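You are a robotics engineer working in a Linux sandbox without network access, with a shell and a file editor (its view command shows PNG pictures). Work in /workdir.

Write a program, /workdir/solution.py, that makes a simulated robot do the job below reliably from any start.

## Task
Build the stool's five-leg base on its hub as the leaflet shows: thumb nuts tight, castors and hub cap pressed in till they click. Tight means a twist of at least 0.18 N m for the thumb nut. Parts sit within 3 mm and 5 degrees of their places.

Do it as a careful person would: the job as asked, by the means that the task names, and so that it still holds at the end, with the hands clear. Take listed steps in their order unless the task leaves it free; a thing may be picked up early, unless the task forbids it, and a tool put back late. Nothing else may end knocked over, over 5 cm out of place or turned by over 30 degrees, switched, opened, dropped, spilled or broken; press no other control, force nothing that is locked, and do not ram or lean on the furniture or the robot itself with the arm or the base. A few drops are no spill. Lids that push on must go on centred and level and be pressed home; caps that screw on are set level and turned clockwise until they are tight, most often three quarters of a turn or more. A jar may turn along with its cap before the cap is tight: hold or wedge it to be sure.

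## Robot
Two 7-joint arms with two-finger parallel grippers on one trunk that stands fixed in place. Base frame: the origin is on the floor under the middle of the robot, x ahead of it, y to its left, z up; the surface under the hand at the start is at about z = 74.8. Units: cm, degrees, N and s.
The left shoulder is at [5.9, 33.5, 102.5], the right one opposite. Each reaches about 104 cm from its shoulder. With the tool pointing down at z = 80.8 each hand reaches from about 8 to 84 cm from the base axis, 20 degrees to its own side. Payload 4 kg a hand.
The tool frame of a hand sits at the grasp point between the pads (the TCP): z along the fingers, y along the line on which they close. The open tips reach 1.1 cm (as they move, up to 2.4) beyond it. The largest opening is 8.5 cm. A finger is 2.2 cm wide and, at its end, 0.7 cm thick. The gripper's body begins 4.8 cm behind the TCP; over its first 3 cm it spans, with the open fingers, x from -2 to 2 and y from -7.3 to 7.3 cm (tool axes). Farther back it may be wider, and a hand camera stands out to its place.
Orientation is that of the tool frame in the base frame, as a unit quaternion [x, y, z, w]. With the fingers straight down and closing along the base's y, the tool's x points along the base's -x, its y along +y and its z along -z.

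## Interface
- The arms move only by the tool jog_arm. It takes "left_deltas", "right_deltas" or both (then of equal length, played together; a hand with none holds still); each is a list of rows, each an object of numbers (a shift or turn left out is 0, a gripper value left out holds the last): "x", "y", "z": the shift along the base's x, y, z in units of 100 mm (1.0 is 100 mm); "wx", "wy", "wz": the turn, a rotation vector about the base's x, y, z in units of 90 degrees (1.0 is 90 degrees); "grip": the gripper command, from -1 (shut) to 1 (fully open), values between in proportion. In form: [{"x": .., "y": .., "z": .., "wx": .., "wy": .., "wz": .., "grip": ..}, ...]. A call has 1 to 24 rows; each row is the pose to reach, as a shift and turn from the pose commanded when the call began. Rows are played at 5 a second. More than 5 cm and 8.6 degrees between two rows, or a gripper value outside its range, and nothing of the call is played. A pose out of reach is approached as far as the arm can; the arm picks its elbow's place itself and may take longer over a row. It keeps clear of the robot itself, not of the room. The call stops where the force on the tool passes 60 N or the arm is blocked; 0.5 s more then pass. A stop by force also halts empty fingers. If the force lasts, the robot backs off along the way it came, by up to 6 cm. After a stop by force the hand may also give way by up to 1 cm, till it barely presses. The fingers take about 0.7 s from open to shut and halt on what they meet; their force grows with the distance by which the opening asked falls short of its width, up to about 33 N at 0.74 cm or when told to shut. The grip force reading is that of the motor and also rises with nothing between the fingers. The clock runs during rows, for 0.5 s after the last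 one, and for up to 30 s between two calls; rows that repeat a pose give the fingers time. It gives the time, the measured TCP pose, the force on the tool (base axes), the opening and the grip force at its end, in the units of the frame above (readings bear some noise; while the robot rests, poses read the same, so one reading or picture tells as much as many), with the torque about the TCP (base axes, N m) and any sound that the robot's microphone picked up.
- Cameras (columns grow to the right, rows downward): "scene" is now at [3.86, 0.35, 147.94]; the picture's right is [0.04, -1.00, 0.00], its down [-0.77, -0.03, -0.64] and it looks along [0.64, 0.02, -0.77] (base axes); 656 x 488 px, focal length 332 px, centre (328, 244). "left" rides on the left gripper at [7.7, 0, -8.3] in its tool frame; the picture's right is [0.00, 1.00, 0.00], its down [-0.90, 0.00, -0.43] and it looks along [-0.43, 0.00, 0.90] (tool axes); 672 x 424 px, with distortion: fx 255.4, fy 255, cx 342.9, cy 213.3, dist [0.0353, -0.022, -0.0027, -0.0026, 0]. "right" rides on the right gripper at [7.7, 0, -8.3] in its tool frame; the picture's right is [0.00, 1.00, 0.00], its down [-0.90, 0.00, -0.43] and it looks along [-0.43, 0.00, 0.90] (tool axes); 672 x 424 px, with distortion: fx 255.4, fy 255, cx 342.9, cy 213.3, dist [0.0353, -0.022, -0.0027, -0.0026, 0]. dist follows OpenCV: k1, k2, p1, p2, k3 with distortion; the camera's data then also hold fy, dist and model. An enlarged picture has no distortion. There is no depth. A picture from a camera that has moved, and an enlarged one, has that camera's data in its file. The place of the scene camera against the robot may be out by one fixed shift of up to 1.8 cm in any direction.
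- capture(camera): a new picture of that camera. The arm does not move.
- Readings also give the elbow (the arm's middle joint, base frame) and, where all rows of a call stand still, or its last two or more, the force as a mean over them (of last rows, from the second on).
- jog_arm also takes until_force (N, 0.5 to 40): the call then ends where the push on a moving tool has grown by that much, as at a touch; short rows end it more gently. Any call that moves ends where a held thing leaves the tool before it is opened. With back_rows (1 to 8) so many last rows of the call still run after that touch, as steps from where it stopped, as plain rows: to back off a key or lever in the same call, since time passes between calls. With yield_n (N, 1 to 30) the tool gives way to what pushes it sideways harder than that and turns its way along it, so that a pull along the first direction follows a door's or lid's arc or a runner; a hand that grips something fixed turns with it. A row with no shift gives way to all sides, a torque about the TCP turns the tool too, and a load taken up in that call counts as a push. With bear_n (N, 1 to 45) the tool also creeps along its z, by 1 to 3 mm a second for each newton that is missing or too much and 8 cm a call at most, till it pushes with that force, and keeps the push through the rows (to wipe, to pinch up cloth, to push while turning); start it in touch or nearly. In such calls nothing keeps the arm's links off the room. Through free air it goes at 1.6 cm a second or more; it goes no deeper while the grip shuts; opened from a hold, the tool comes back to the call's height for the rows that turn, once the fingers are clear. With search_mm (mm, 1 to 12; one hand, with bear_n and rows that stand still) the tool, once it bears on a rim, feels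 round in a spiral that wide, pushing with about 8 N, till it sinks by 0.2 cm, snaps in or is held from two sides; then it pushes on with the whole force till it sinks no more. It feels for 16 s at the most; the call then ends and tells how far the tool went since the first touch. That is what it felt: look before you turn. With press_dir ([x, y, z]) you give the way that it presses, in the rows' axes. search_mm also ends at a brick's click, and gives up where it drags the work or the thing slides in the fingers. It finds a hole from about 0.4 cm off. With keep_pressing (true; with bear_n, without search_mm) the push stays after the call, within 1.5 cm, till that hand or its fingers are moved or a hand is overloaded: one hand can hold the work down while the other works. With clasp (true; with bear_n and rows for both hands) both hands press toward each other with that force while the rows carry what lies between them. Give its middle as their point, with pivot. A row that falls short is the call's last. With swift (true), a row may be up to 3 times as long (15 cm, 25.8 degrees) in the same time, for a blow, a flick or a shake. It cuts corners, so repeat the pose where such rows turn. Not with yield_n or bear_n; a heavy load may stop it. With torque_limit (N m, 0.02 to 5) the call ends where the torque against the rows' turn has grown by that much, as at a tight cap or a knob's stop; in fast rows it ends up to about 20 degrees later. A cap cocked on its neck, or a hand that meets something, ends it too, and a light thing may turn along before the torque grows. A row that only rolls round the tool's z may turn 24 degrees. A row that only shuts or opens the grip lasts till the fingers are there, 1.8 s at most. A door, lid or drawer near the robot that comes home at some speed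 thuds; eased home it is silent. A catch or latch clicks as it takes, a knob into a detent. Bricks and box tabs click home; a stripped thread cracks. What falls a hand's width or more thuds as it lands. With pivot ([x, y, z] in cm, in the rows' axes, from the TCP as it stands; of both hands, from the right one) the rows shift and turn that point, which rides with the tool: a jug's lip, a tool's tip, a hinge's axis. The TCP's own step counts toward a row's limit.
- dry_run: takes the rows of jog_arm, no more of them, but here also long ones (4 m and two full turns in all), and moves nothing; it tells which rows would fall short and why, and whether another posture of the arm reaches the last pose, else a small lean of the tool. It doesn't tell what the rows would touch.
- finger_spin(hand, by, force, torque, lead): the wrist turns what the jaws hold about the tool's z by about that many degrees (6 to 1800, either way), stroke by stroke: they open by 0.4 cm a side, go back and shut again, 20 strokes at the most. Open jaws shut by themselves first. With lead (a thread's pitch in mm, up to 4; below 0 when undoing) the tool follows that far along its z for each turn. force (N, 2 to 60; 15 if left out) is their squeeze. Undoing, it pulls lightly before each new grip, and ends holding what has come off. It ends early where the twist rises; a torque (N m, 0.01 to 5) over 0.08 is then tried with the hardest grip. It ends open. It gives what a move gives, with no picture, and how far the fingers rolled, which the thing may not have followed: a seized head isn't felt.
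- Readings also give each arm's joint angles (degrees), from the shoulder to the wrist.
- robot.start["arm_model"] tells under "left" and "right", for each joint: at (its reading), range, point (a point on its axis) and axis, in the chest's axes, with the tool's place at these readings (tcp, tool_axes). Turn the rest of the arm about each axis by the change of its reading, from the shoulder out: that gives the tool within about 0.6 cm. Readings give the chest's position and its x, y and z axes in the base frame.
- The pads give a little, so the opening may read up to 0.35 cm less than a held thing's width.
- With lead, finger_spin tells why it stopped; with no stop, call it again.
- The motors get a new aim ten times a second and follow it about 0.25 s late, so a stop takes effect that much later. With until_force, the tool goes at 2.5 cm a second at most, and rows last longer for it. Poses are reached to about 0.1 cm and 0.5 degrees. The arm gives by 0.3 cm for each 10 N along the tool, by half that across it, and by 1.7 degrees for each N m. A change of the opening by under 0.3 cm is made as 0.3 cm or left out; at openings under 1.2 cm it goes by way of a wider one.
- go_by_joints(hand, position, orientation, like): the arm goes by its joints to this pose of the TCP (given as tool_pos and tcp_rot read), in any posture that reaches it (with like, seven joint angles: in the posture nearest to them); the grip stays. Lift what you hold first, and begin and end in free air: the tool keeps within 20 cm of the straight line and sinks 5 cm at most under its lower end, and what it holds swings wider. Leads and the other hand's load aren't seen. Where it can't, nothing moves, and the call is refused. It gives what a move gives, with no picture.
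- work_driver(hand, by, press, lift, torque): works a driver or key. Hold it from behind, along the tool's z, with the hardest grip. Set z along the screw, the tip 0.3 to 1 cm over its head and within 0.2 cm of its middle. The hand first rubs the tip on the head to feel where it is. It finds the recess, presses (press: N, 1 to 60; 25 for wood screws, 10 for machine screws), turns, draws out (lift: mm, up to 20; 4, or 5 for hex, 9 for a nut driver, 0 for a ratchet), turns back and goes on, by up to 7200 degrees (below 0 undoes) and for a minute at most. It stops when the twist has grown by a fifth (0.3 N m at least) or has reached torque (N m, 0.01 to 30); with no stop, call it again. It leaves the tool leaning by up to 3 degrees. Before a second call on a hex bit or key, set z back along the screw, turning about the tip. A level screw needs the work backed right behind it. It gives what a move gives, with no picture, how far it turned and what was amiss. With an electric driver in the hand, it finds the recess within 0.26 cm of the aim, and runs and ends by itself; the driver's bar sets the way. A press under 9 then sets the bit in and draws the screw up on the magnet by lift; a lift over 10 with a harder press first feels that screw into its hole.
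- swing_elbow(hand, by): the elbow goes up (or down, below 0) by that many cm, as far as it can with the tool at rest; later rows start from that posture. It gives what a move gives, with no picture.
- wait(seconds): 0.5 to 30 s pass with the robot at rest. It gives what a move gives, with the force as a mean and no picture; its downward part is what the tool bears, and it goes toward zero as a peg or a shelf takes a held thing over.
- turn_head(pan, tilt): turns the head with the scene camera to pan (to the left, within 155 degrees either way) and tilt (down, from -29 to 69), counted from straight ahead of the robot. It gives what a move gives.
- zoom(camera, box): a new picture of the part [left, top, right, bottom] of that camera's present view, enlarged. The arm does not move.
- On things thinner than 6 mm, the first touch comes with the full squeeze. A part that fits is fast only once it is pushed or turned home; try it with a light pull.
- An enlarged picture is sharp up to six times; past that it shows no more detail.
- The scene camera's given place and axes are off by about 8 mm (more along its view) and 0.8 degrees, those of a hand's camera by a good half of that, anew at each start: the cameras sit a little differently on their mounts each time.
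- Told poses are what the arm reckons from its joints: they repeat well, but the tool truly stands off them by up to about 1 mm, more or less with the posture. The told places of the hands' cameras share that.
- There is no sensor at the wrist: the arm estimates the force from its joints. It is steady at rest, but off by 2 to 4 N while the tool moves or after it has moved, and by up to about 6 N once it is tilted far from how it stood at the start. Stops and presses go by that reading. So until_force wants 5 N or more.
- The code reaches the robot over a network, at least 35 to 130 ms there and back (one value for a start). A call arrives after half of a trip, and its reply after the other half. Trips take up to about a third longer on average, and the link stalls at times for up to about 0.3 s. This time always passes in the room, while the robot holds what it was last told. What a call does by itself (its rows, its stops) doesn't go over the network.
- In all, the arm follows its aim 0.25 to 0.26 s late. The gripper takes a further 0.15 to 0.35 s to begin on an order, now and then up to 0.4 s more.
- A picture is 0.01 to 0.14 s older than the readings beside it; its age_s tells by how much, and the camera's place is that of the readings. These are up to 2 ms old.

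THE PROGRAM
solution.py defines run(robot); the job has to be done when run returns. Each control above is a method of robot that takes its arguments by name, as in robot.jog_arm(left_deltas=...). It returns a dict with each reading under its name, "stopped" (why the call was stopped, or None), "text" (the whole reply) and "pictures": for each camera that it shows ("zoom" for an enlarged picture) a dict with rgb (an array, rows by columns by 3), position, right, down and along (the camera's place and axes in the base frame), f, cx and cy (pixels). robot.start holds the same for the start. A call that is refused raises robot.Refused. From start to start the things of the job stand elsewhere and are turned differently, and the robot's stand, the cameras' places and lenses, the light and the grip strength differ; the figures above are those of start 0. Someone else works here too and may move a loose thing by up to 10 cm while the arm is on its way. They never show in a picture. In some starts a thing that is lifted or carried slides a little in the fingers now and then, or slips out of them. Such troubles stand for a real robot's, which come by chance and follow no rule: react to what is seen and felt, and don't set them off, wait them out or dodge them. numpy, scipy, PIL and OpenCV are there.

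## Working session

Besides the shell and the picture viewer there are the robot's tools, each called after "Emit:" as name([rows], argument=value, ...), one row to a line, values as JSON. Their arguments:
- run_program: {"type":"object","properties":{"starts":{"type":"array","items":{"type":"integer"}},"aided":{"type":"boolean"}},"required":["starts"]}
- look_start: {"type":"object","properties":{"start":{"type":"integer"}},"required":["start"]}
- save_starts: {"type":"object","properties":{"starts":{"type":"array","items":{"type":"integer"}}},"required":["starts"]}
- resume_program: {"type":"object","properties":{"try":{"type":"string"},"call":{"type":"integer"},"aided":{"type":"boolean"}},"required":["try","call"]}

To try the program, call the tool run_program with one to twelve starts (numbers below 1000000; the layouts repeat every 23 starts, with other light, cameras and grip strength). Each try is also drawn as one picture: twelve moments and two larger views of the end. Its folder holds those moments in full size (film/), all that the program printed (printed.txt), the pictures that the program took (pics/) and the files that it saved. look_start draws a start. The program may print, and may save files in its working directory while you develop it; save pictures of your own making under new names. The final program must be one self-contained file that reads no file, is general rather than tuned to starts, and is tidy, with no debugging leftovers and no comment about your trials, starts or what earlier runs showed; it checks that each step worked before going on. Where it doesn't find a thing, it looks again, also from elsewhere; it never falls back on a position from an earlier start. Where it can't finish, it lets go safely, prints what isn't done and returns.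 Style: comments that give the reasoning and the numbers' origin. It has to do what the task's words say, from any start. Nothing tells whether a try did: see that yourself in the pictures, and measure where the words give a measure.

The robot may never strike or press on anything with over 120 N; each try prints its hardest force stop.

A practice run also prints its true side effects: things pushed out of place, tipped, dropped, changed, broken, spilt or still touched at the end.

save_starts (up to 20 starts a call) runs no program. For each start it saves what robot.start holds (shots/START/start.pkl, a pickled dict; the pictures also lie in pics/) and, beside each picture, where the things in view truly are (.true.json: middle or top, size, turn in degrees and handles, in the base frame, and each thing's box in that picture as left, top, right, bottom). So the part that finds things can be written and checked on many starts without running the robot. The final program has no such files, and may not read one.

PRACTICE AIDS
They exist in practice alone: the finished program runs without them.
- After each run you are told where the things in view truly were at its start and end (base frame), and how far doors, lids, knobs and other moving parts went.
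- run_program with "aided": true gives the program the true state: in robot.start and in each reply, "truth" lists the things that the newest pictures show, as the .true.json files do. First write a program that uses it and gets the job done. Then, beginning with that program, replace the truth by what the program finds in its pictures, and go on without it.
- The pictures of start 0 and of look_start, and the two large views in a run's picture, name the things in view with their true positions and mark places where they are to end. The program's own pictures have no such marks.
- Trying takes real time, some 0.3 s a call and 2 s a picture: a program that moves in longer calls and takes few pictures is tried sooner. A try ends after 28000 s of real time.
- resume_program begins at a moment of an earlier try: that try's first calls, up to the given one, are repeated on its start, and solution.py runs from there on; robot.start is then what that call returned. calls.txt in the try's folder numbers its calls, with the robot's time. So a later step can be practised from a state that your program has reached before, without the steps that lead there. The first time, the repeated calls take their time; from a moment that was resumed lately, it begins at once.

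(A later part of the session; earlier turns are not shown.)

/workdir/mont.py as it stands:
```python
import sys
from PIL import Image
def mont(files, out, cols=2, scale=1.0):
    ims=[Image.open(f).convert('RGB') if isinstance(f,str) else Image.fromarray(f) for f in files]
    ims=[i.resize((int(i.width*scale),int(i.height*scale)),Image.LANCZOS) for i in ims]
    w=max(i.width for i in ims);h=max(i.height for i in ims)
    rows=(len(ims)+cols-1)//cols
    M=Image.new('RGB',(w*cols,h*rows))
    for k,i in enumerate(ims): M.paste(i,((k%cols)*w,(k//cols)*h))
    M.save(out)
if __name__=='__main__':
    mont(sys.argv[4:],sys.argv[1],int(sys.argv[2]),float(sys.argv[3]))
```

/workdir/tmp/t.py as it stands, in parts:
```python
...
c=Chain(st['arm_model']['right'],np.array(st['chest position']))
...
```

View /workdir/tmp/a.png

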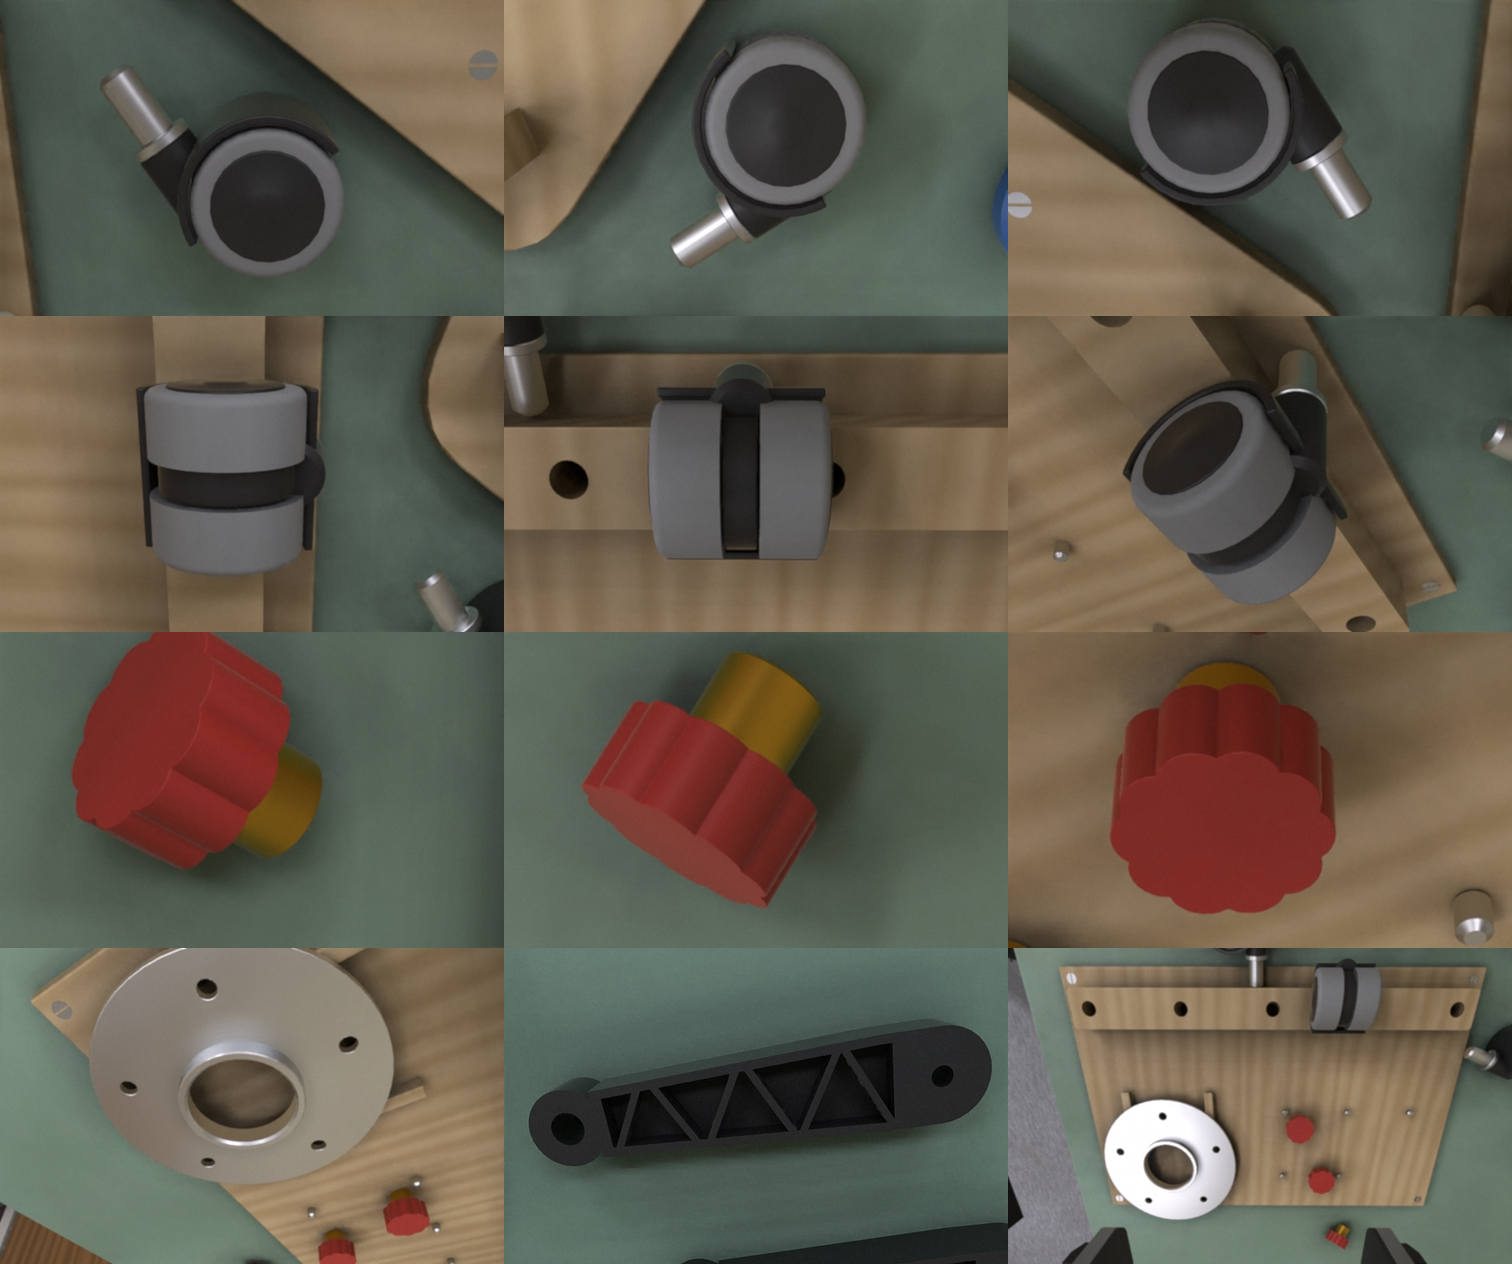

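```bash
cd /workdir; cat > dev/v0.py <<'EOF'
import numpy as np, cv2, pickle, glob, sys
from scipy.spatial.transform import Rotation as Rot
sys.path.insert(0,'/workdir')
from mont import mont
np.set_printoptions(precision=3,suppress=True,linewidth=170)
def load(run,start='*'):
    S=pickle.load(open(sorted(glob.glob(f'/workdir/runs/{run:03d}_start{start}'))[0]+'/shots.pkl','rb'))
    return {s['tag']:s for s in S}
class V:
    def __init__(s,pic,mount=np.zeros(6)):
        s.pic=pic; s.rgb=pic['rgb']; s.f=pic['f']; s.fy=pic.get('fy',s.f); s.c=np.array([pic['cx'],pic['cy']])-0.5
        s.dist=pic.get('dist'); s.set(mount)
    def set(s,m):
        p=s.pic; R0=Rot.from_matrix(np.stack([p['right'],p['down'],p['along']],1)).as_matrix()
        s.R=R0@Rot.from_rotvec(m[3:6],degrees=True).as_matrix(); s.o=p['position']+R0@m[:3]
    def project(s,X):
        d=(X-s.o)@s.R; x=d[...,0]/d[...,2]; y=d[...,1]/d[...,2]
        if s.dist is not None:
            k1,k2,p1,p2,k3=s.dist; r=x*x+y*y; g=1+r*(k1+r*(k2+r*k3))
            x,y=x*g+2*p1*x*y+p2*(r+2*x*x),y*g+p1*(r+2*y*y)+2*p2*x*y
        return np.stack([s.f*x,s.fy*y],-1)+s.c
def ortho(v,c,ex,ey,half,n):
    g=(np.arange(n)+.5)/n*2*half-half
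    X=np.array(c)+g[None,:,None]*np.array(ex)-g[:,None,None]*np.array(ey)
    uv=v.project(X).astype(np.float32)
    return cv2.remap(v.rgb,uv[...,0],uv[...,1],cv2.INTER_LINEAR)
def grid(im,half,step=1):
    im=im.copy(); n=im.shape[0]
    for k in np.arange(-int(half),int(half)+.01,step):
        u=int((k+half)/2/half*n); cv2.line(im,(u,0),(u,8),(255,255,0)); cv2.line(im,(0,u),(8,u),(255,255,0))
        for j in np.arange(-int(half),int(half)+.01,step): cv2.circle(im,(u,int((j+half)/2/half*n)),1,(255,255,0) if k and j else (255,0,0),-1)
    return im
EOF
cat > tmp/a.py <<'EOF'
exec(open('dev/v0.py').read())
S=load(4)
# pixel convention: full picture against its zoom
for t in ('hub_right_90_20_0','hub_left_90_20_0','nut_0_0'):
    a,b=V(S[t]),V(S[t+'z'])
    h,w=b.rgb.shape[:2]; u,v=np.meshgrid(np.arange(w),np.arange(h))
    X=b.o+np.stack([(u-b.c[0])/b.f,(v-b.c[1])/b.f,np.ones_like(u)],-1)@b.R.T
    uv=a.project(X).astype(np.float32); A=cv2.remap(a.rgb,uv[...,0],uv[...,1],cv2.INTER_CUBIC)
    g=lambda x:cv2.GaussianBlur(x.mean(2).astype(np.float32),(0,0),3)
    print(t,cv2.findTransformECC(g(A),g(b.rgb),np.eye(2,3,dtype=np.float32),cv2.MOTION_AFFINE)[1].ravel(),b.f/a.f,A.mean((0,1)),b.rgb.mean((0,1)))
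vs=[V(s) for t,s in S.items() if t.startswith('hub_right') and t.endswith('z')]
ims=[]
for z in (76.5,77.5,78.5,80,81,82):
    ims.append(grid(np.mean([ortho(v,[51,3.7,z],[0,-1,0],[1,0,0],8,480) for v in vs],0).astype(np.uint8),8))
mont(ims,'tmp/a.png',3)
EOF
python3 tmp/a.py
```

```text
hub_right_90_20_0 [ 0.999 -0.     0.183  0.001  0.997  0.002] 2.176977290524667 [150.176 136.973 120.436] [127.723 115.9   101.568]
hub_left_90_20_0 [ 1.     0.001 -0.391  0.     0.999 -0.118] 2.1797180892717307 [143.347 136.675 123.847] [112.645 106.896  96.708]
nut_0_0 [ 0.991  0.005  0.09  -0.002  0.951  6.68 ] 8.499608457321848 [153.524 107.399  84.161] [127.942  89.246  69.64 ]
```

View /workdir/tmp/a.png

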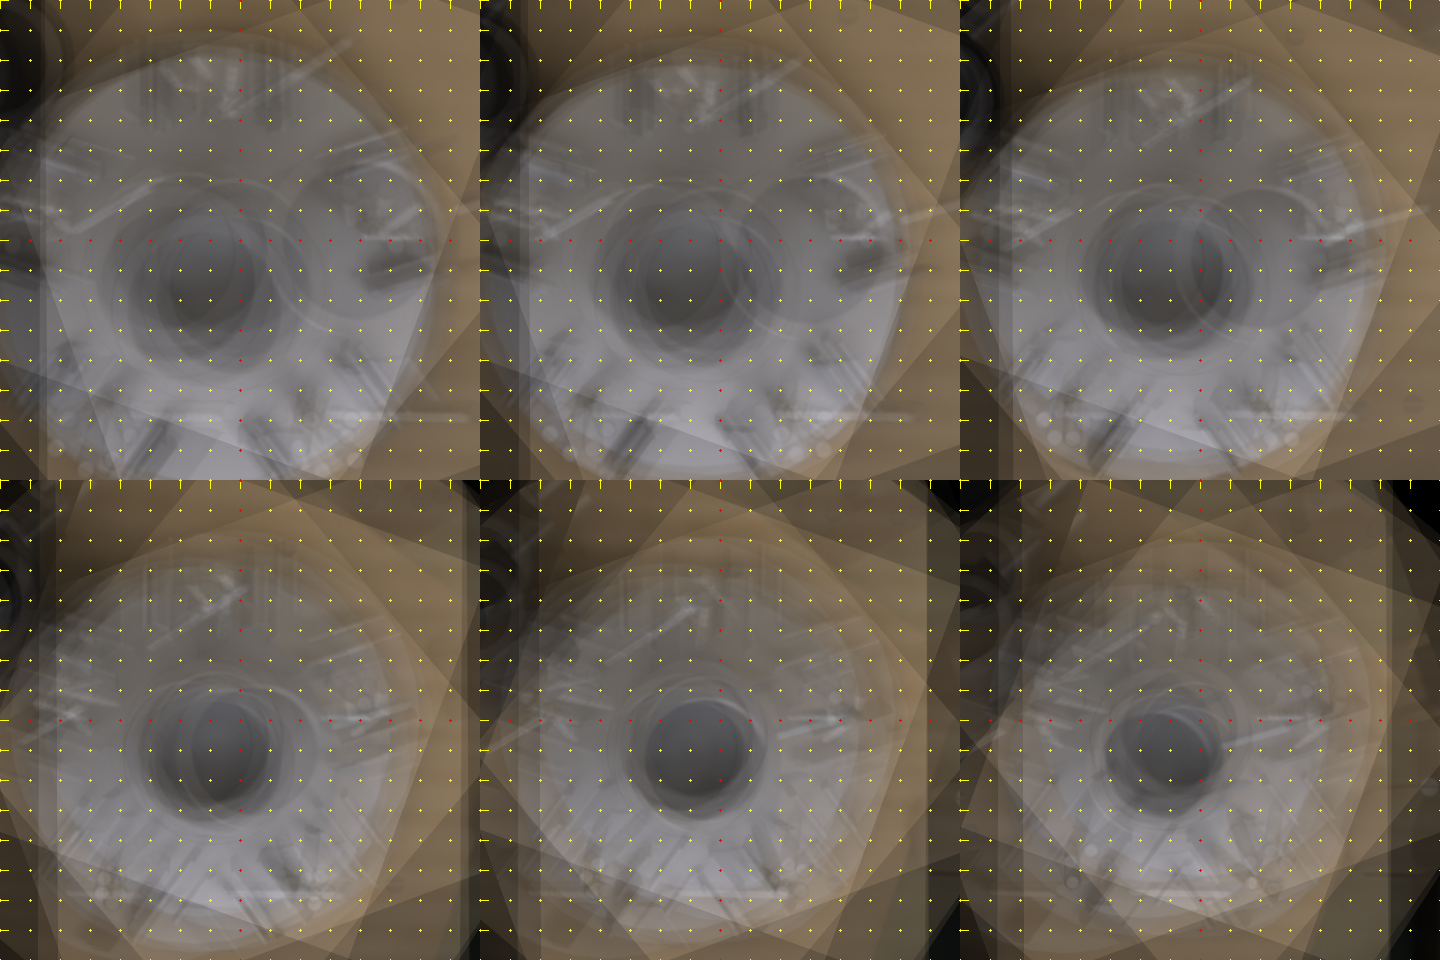

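```bash
cd /workdir; cat > dev/p10_geometry.py <<'EOF'
# ----------------------------------------------------------------------------------------------
# Poses and meshes. Lengths are in cm and angles in degrees; a pose is a 4 x 4 matrix.
# ----------------------------------------------------------------------------------------------

EX, EY, EZ = np.eye(3)


def unit(v):
    return v / (np.linalg.norm(v, axis=-1, keepdims=True) + 1e-12)


def angle_between(a, b):
    return np.degrees(np.arccos(np.clip(np.sum(unit(a) * unit(b), -1), -1, 1)))


def heading(v):
    return np.degrees(np.arctan2(v[..., 1], v[..., 0]))


def wrapped(angle, period=360):
    return (angle + period / 2) % period - period / 2


def pose(position=(0, 0, 0), rotation=np.eye(3)):
    """One pose, or a stack of them from stacks of positions and rotation matrices."""
    position, rotation = np.asarray(position, float), np.asarray(rotation, float)
    T = np.zeros(np.broadcast_shapes(position.shape[:-1], rotation.shape[:-2]) + (4, 4))
    T[..., :3, :3], T[..., :3, 3], T[..., 3, 3] = rotation, position, 1
    return T


def shift(x=0.0, y=0.0, z=0.0):
    return pose((x, y, z))


def turn(axis, degrees):
    vector = np.asarray(axis, float) * np.asarray(degrees, float)[..., None]
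    return pose(rotation=Rotation.from_rotvec(vector, degrees=True).as_matrix())


def nudge(step):
    """The pose of six numbers: a shift and a rotation vector."""
    step = np.asarray(step, float)
    return pose(step[..., :3], Rotation.from_rotvec(step[..., 3:], degrees=True).as_matrix())


def step_of(T):
    """The inverse of nudge."""
    return np.concatenate([T[..., :3, 3], Rotation.from_matrix(T[..., :3, :3]).as_rotvec(degrees=True)], -1)


def swing(a, b):
    """The shortest turn that takes direction a to direction b."""
    axis = np.cross(a, b)
    if np.linalg.norm(axis) < 1e-9:
        axis = np.cross(a, EX if abs(a[0]) < 0.9 else EY)
    return turn(unit(axis), angle_between(a, b))


def inverse(T):
    return np.linalg.inv(T)


def carried(T, points):
    """Points (n x 3) moved by a pose, or by each of a stack of poses."""
    points = np.asarray(points, float)
    if points.ndim == 1:
        return T[..., :3, :3] @ points + T[..., :3, 3]
    return points @ np.swapaxes(T[..., :3, :3], -1, -2) + T[..., None, :3, 3]


# The paints that things have. A piece of a mesh is a pair: flat quads (n x 4 x 3), and their paints.
DARK, GREY, STEEL, RED, BRASS, BLUE, WOOD, TABLE = range(8)


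def lathe(profile, paint, sides=40, arc=(0, 360), at=np.eye(4)):
    """A profile of (radius, height) points, running upward on the outside, swept round z."""
    angles = np.radians(np.linspace(*arc, sides + 1))
    r, z = np.array(profile, float).T
    v = np.stack([np.outer(r, np.cos(angles)), np.outer(r, np.sin(angles)), np.outer(z, np.ones(sides + 1))], -1)
    quads = np.stack([v[:-1, :-1], v[:-1, 1:], v[1:, 1:], v[1:, :-1]], 2).reshape(-1, 4, 3)
    paints = np.repeat(np.broadcast_to(paint, len(r) - 1), sides)
    if arc[1] - arc[0] < 360:
        quads, paints = np.concatenate([quads, [v[:4, 0], v[3::-1, -1]]]), np.append(paints, paints[:2])
    return carried(at, quads), paints


def rod(radius, low, high, paint, sides=20, at=np.eye(4)):
    return lathe([(0, low), (radius, low), (radius, high), (0, high)], paint, sides, at=at)


def prism(outline, low, high, paint, at=np.eye(4)):
    """An anticlockwise outline, each point of it visible from its middle, drawn out along z."""
    a = np.array(outline, float)
    b, middle = np.roll(a, -1, 0), np.broadcast_to(a.mean(0), a.shape)
    a0, b0, m0, a1, b1, m1 = (np.column_stack([p, np.full(len(a), z)]) for z in (low, high) for p in (a, b, middle))
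    quads = np.concatenate([np.stack(q, 1) for q in ((a0, b0, b1, a1), (m1, m1, a1, b1), (m0, m0, b0, a0))])
    return carried(at, quads), np.full(len(quads), paint)


def block(x, y, z, paint, at=np.eye(4)):
    """A box, given by its ranges along the three axes."""
    (x0, x1), (y0, y1) = sorted(x), sorted(y)
    return prism([(x0, y0), (x1, y0), (x1, y1), (x0, y1)], *sorted(z), paint, at)


class Shape:
    """A painted mesh, with points along those of its edges that can show in a picture."""

    def __init__(self, pieces, spacing=0.3):
        self.quads = np.concatenate([quads for quads, _ in pieces])
        self.paints = np.concatenate([paints for _, paints in pieces])
        q = self.quads
        self.normals = unit(np.cross(q[:, 2] - q[:, 0], q[:, 3] - q[:, 1]))
        corners, index = np.unique(q.reshape(-1, 3).round(4) + 0.0, axis=0, return_inverse=True)
        self.corners = corners
        self.middle = (corners.min(0) + corners.max(0)) / 2
        self.radius = np.linalg.norm(corners - self.middle, axis=1).max()
        owner = {(a, b): (face, k) for face, quad in enumerate(index.reshape(-1, 4).tolist())
                 for k, (a, b) in enumerate(zip(quad, quad[1:] + quad[:1])) if a != b}
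        edges = np.array([(face, k, owner[b, a][0]) for (a, b), (face, k) in owner.items()
                          if (b, a) in owner and face < owner[b, a][0]])
        one, k, other = edges.T
        bend = angle_between(self.normals[one], self.normals[other])
        keep = (bend > 1) | (self.paints[one] != self.paints[other])
        one, k, other, bend = one[keep], k[keep], other[keep], bend[keep]
        start, end = q[one, k], q[one, (k + 1) % 4]
        count = np.maximum(1, np.linalg.norm(end - start, axis=1) // spacing).astype(int)
        which = np.repeat(np.arange(len(one)), count)
        share = np.concatenate([(np.arange(n) + 0.5) / n for n in count])[:, None]
        self.edge_points = start[which] + share * (end - start)[which]
        self.edge_ways = unit(end - start)[which]
        self.edge_faces = np.column_stack([one, other])[which]
        # Inside the outline an edge shows where the paint changes, and at a sharp bend in bare metal.
        paints = self.paints[self.edge_faces]
        self.edge_shows = (paints[:, 0] != paints[:, 1]) | ((paints[:, 0] == STEEL) & (bend[which] > 60))

    def cast(self, eye, rays):
        """For rays from the eye (in the shape's frame): how many ray lengths to the first face, and that face."""
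        q = self.quads - eye
        plane = np.sum(q[:, 0] * self.normals, 1)
        front = np.flatnonzero(plane < 0)
        depth, face = np.full(len(rays), np.inf), np.full(len(rays), -1)
        walls = unit(np.cross(q[front], np.roll(q[front], -1, 1))).transpose(1, 2, 0)
        inside = rays @ walls[0] <= 1e-9
        for wall in walls[1:]:
            inside &= rays @ wall <= 1e-9
        ray, hit = np.nonzero(inside)
        hit = front[hit]
        far = plane[hit] / np.minimum(np.sum(rays[ray] * self.normals[hit], 1), -1e-9)
        order = np.argsort(-far)
        depth[ray[order]], face[ray[order]] = far[order], hit[order]
        return depth, face

    def outline(self, eye):
        """The edge points to be seen from the eye: their indices, a way outward, and the paints on both sides."""
        sight = self.edge_points - eye
        normals = self.normals[self.edge_faces]
        facing = -np.einsum("nij,nj->ni", normals, unit(sight))
        rim = (facing[:, 0] > 0) != (facing[:, 1] > 0)
        index = np.flatnonzero(rim | (self.edge_shows & (facing.min(1) > 0.12)))
        index = index[:: 1 + len(index) // 900]
        sight = sight[index]
        # The first face lies to the left of the edge's way, so this points away from the face that is seen.
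        near = (facing[index, 0] <= 0).astype(int)
        outward = unit(np.cross(sight, self.edge_ways[index])) * (1 - 2 * near)[:, None]
        depth, face = self.cast(eye, sight + 0.03 * outward)
        seen = depth > 1 - 0.15 / np.linalg.norm(sight, axis=1)
        inner, outer = self.paints[self.edge_faces[index, near]], np.where(face < 0, -1, self.paints[face])
        seen &= (inner != outer) | (inner == STEEL)
        return index[seen], outward[seen], inner[seen], outer[seen]
EOF
cat > dev/fit0.py <<'EOF'
exec(open('/workdir/dev/v0.py').read())
from scipy.spatial.transform import Rotation
from scipy.optimize import least_squares
from scipy.ndimage import gaussian_filter1d
exec(open('/workdir/dev/p10_geometry.py').read())
def match(v,X,out,reach):
    """reach in cm"""
    if not hasattr(v,'log'): v.log=np.log(cv2.GaussianBlur(v.rgb.astype(np.float32),(0,0),1.0)+25)
    uv=v.project(X); d=v.project(X+0.01*out)-uv; scale=np.linalg.norm(d,axis=1)*100; n=unit(d)
    R=int(max(4,np.median(scale)*reach))+2; t=np.arange(-R,R+1)
    tan=n[:,::-1]*[1,-1]
    prof=0
    for a in (-1.5,0,1.5):
        g=(uv[:,None]+t[None,:,None]*n[:,None]+a*tan[:,None]).astype(np.float32)
        prof=prof+cv2.remap(v.log,g[...,0],g[...,1],cv2.INTER_LINEAR,borderMode=cv2.BORDER_REPLICATE)/3
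    G=np.linalg.norm(prof[:,2:]-prof[:,:-2],axis=2); t=t[1:-1]
    pk=(G[:,1:-1]>=G[:,2:])&(G[:,1:-1]>G[:,:-2])
    sc=np.sqrt(G[:,1:-1])*pk*np.exp(-0.5*(t[1:-1]/(0.7*R))**2)
    k=sc.argmax(1)+1; i=np.arange(len(k)); a,b,c=G[i,k-1],G[i,k],G[i,k+1]
    off=t[k]+0.5*(a-c)/np.minimum(a-2*b+c,-1e-6)
    h,w=v.rgb.shape[:2]
    ok=(uv>4).all(1)&(uv[:,0]<w-5)&(uv[:,1]<h-5)&(b>0.04)&pk.any(1)
    return uv+off[:,None]*n,n/scale[:,None],ok*np.minimum(1,b/0.15)
def geofit(build,g,free,posefn,x,views,reaches,mountfn=None,prior=None,verbose=True):
    """build(g)->Shape, posefn(x,k)->pose for view k"""
    g=dict(g); x=np.array(x,float)
    for reach in reaches:
        sh=build(g); D=[]
        for n in free:
            s2=build({**g,n:g[n]+1e-4*(10 if abs(g[n])>20 else 1)})
            if s2.edge_points.shape!=sh.edge_points.shape: print('shape change',n); D.append(np.zeros_like(sh.edge_points)); continue
            D.append((s2.edge_points-sh.edge_points)/(1e-4*(10 if abs(g[n])>20 else 1)))
        D=np.array(D).reshape(len(free),len(sh.edge_points),3); M=[]
        for k,v in enumerate(views):
            if mountfn: v.set(mountfn(x,k))
            T=posefn(x,k); idx,out,_,_=sh.outline(carried(inverse(T),v.o))
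            M.append((idx,)+match(v,carried(T,sh.edge_points[idx]),out@T[:3,:3].T,reach))
        def res(p):
            r=[]
            for k,(v,(idx,uv,n,w)) in enumerate(zip(views,M)):
                if mountfn: v.set(mountfn(p,k))
                P=sh.edge_points[idx]+np.tensordot(p[len(x):],D[:,idx],1)
                r.append(((v.project(carried(posefn(p,k),P))-uv)*n).sum(1)*w)
            return np.concatenate(r+[p[len(x):]*0.02]+([prior(p)] if prior else []))
        sol=least_squares(res,np.r_[x,np.zeros(len(free))],loss='cauchy',f_scale=reach/5,max_nfev=12)
        for n,d in zip(free,sol.x[len(x):]): g[n]=round(float(g[n]+d),3)
        x=sol.x[:len(x)]
    r=sol.fun[sol.fun!=0]
    if verbose: print('med res mm %.3f'%(10*np.median(np.abs(r))),'x',x,{n:g[n] for n in free})
    if mountfn:
        for k,v in enumerate(views): v.set(mountfn(x,k))
    return g,x
def draw(v,sh,T,im=None,col=(255,0,255)):
    im=v.rgb.copy() if im is None else im
    idx=sh.outline(carried(inverse(T),v.o))[0]
    for u in v.project(carried(T,sh.edge_points[idx])): cv2.circle(im,(int(u[0]*16),int(u[1]*16)),14,col,-1,cv2.LINE_AA,4)
    return im
EOF
cat > tmp/a.py <<'EOF'
exec(open('dev/fit0.py').read())
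S=load(4)
def hub0(g): return Shape([lathe([(0,-.4),(g['R'],-.4),(g['R'],0),(g['ro'],0),(g['ro'],g['h']),(g['ri'],g['h']),(g['ri'],0.5),(0,0.5)],STEEL,60)],0.5)
def hub(g):
    P=[lathe([(0,-g['t']),(g['R'],-g['t']),(g['R'],0),(g['ro'],0),(g['ro'],g['h']),(g['ri'],g['h']),(g['ri'],0.5),(0,0.5)],STEEL,60)]
    for k in range(5):
        A=turn(EZ,72*k)
        P.append(rod(g['rs'],0,g['hs'],STEEL,14,A@shift(g['Rs'])))
        for s in (1,-1): P.append(block((g['f0'],g['f1']),(s*g['fy0'],s*g['fy1']),(0,g['fh']),STEEL,A))
    return Shape(P,0.43)
g=dict(R=6.8,ro=2.1,ri=1.75,h=4.2,t=0.4,rs=.3,hs=4.0,Rs=4.7,f0=4.7,f1=6.5,fy0=1.6,fy1=1.8,fh=0.8)
vs=[V(s) for t,s in S.items() if t.startswith('hub_right') and t.endswith('z')]
pf=lambda x,k:shift(*x[:3])@turn(EZ,x[3])
mf=lambda x,k:x[4:10]
pr=lambda p:p[4:10]*0.01
g,x=geofit(hub0,g,['R','ro','ri','h'],pf,[50,4.4,77,0,0,0,0,0,0,0],vs,[.8,.8,.6,.4,.3,.2,.1],mf,pr)
ims=[grid(np.mean([ortho(v,[x[0],x[1],x[2]+z],[0,-1,0],[1,0,0],8,480) for v in vs],0).astype(np.uint8),8) for z in (0,0.8,4)]
mont(ims+[draw(v,hub(g),pf(x,0))[:,100:580] for v in (vs[0],vs[6],vs[7])],'tmp/a.png',3)
EOF
time python3 tmp/a.py
```

```text
med res mm 0.217 x [50.076  4.479 77.552 -6.418  0.507  0.418  0.366  0.392 -0.313  0.219] {'R': 7.09, 'ro': 1.912, 'ri': 1.912, 'h': 3.956}
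real	0m3.044s
user	0m3.969s
sys	0m0.383s
```

View /workdir/tmp/a.png

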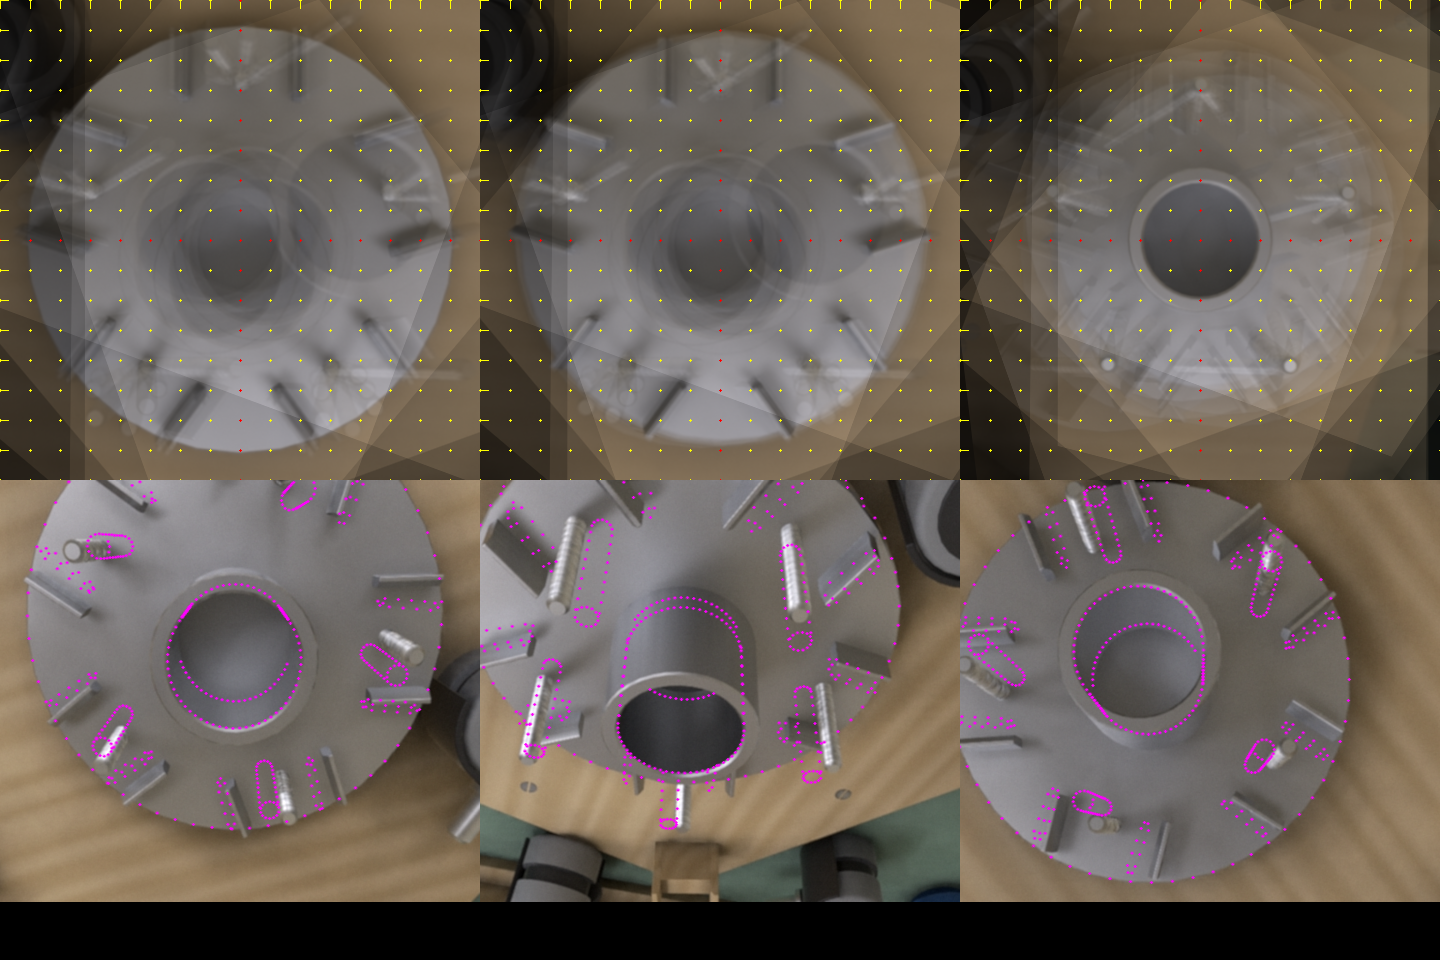

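```bash
cd /workdir; cat > tmp/a.py <<'EOF'
exec(open('dev/fit0.py').read())
S=load(4)
def hub(g):
    P=[lathe([(0,-g['t']),(g['R'],-g['t']),(g['R'],0),(g['ro'],0),(g['ro'],g['h']),(g['ri'],g['h']),(g['ri'],g['hb']),(0,g['hb'])],STEEL,60)]
    for k in range(5):
        A=turn(EZ,72*k)
        P.append(lathe([(0,0),(g['rs'],0),(g['rs'],g['hs']),(0,g['hs'])],STEEL,14,at=A@shift(g['Rs'])))
        for s in (1,-1): P.append(block((g['f0'],g['f1']),(s*g['fy0'],s*g['fy1']),(0,g['fh']),STEEL,A))
    return Shape(P,0.43)
pf=lambda x,k:shift(*x[:3])@turn(EZ,x[3])
mf=lambda x,k:x[4:10]
pr=lambda p:p[4:10]*0.01
out={}
for h in ('left','right'):
    g=dict(R=7,ro=2.3,ri=1.9,h=4.0,t=0.4,rs=.3,hs=3.9,Rs=5.1,f0=4.7,f1=6.8,fy0=1.65,fy1=1.85,fh=0.9,hb=0.5)
    vs=[V(s) for t,s in S.items() if t.startswith('hub_'+h) and t.endswith('z')]
    x=[50.076,4.479,77.552,0,0.507,0.418,0.366,0.392,-0.313,0.219] if h=='right' else [50.076,4.479,77.552,0,0,0,0,0,0,0]
    g,x=geofit(hub,g,[],pf,x,vs,[.8,.8,.6,.5,.4,.3,.2] if h=='left' else [.3],mf,pr)
    g,x=geofit(hub,g,list(g),pf,x,vs,[.2,.15,.1,.1,.07],mf,pr)
    out[h]=x
pickle.dump(out,open('tmp/cal4.pkl','wb'))
vs=[V(s,out[s['cam']][4:]) for t,s in S.items() if t.startswith('hub_') and not t.endswith('z')]
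def med(c,half,n,ex=[0,-1,0],ey=[1,0,0]):
    A=np.array([ortho(v,c,ex,ey,half,n) for v in vs]).astype(float); A[A.sum(-1)==0]=np.nan
    return grid(np.nan_to_num(np.nanmedian(A,0)).astype(np.uint8),half)
ims=[med([x[0],x[1],75.2],22,700)]
vz=V(S['hub_right_70_24_-30z'],out['right'][4:])
ims.append(draw(vz,hub(g),pf(x,0)))
mont(ims,'tmp/a.png',2)
ims=[]
for z in (76.5,77.5,78.5):
  ims.append(med(carried(pf(x,0)@turn(EZ,144),np.array([15,0,z-x[2]])),4,400,turn(EZ,144+x[3])[:3,0],turn(EZ,144+x[3])[:3,1]))
mont(ims,'tmp/b.png',3)
EOF
time python3 tmp/a.py 2>&1 | grep -v Warn; python3 mont.py tmp/a.png 1 1 tmp/a.png tmp/b.png
```

```text
med res mm 0.383 x [49.961  4.366 77.518  0.444  0.114  0.037  1.26  -0.001 -0.315 -0.591] {}
med res mm 0.205 x [49.954  4.386 77.608  0.448  0.1    0.061  1.013 -0.126 -0.293 -0.513] {'R': 7.036, 'ro': 2.342, 'ri': 1.962, 'h': 4.01, 't': 0.431, 'rs': 0.284, 'hs': 3.669, 'Rs': 5.183, 'f0': 4.6, 'f1': 6.565, 'fy0': 1.683, 'fy1': 1.905, 'fh': 0.986, 'hb': -0.142}
med res mm 0.448 x [50.098  4.463 77.523 -0.025  0.476  0.382  0.659  0.504 -0.184 -0.032] {}
med res mm 0.187 x [50.082  4.473 77.588 -0.33   0.507  0.389  0.403  0.361 -0.298  0.144] {'R': 7.062, 'ro': 2.374, 'ri': 1.906, 'h': 3.912, 't': -0.04, 'rs': 0.288, 'hs': 3.72, 'Rs': 5.206, 'f0': 4.617, 'f1': 6.589, 'fy0': 1.688, 'fy1': 1.889, 'fh': 0.958, 'hb': 0.077}
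real	0m14.265s
user	0m21.967s
sys	0m0.942s
```

View /workdir/tmp/a.png

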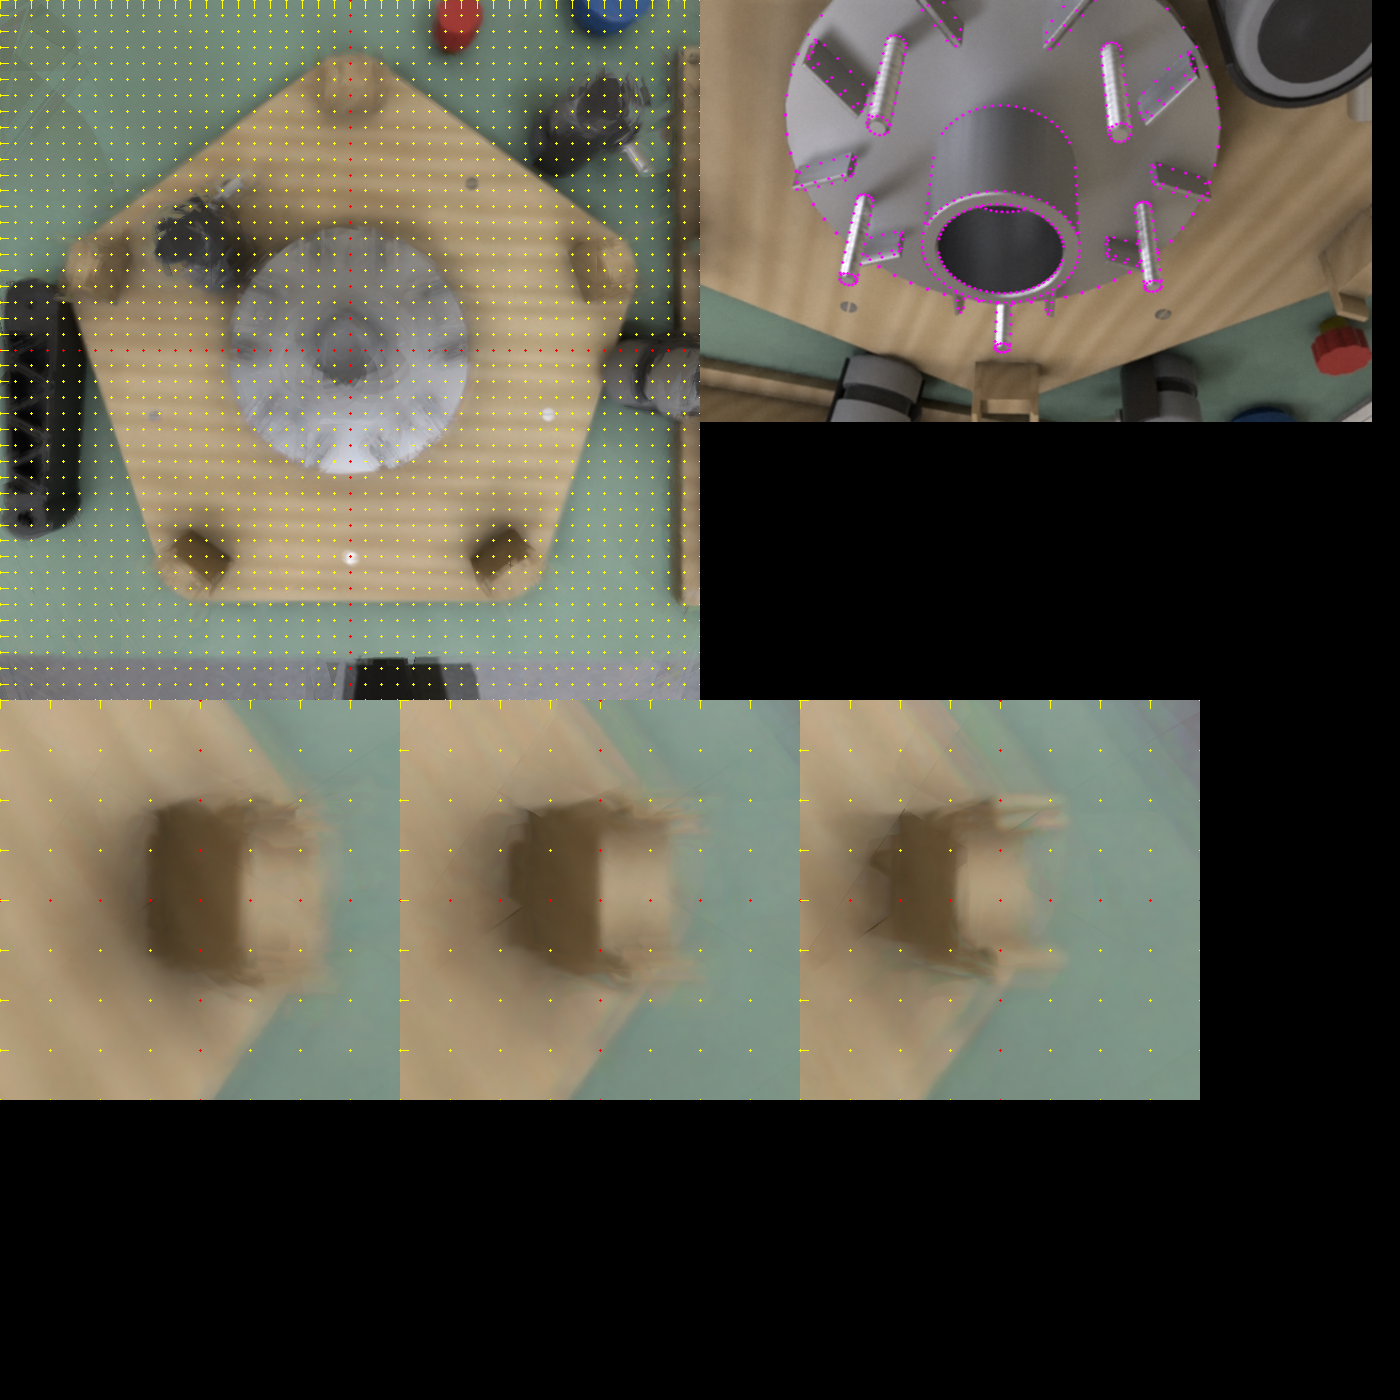

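```bash
cd /workdir; cat > tmp/a.py <<'EOF'
exec(open('dev/fit0.py').read())
S=load(4); cal=pickle.load(open('tmp/cal4.pkl','rb'))
def vw(t): return V(S[t],cal[S[t]['cam']][4:])
def o(t,c,yaw,half,n=460):
    A=turn(EZ,yaw); return grid(ortho(vw(t),c,A[:3,0],A[:3,1],half,n),half)
ims=[o('castor_-180_0z',[62.6,-10,76.2],124,4.5),o('castor_-90_0z',[62.6,-10,78.2],124,4.5),o('castor4_-90_0z',[56.6,-19.3,79.4],-90,4.5),
 o('leg_180_0',[48.9,37.1,76.4],-82,9),o('ring_-180_0z',[41.1,-34.4,76.0],-70,7.5),o('kit_-90_0',[50,-28,74.8],0,20)]
mont(ims,'tmp/b.png',3)
mont([S[t]['rgb'] for t in S if t in ('cap_-180_0z','cap_-30_-30z','leg_10_-30z','cap_0_0z')],'tmp/c.png',3,0.68)
im=np.vstack([cv2.imread('tmp/b.png')[:,:1368],cv2.imread('tmp/c.png')[:288,:1368]]); cv2.imwrite('tmp/a.png',im)
EOF
time python3 tmp/a.py 2>&1 | grep -v Warn
```

```text
real	0m1.421s
user	0m1.505s
sys	0m0.119s
```

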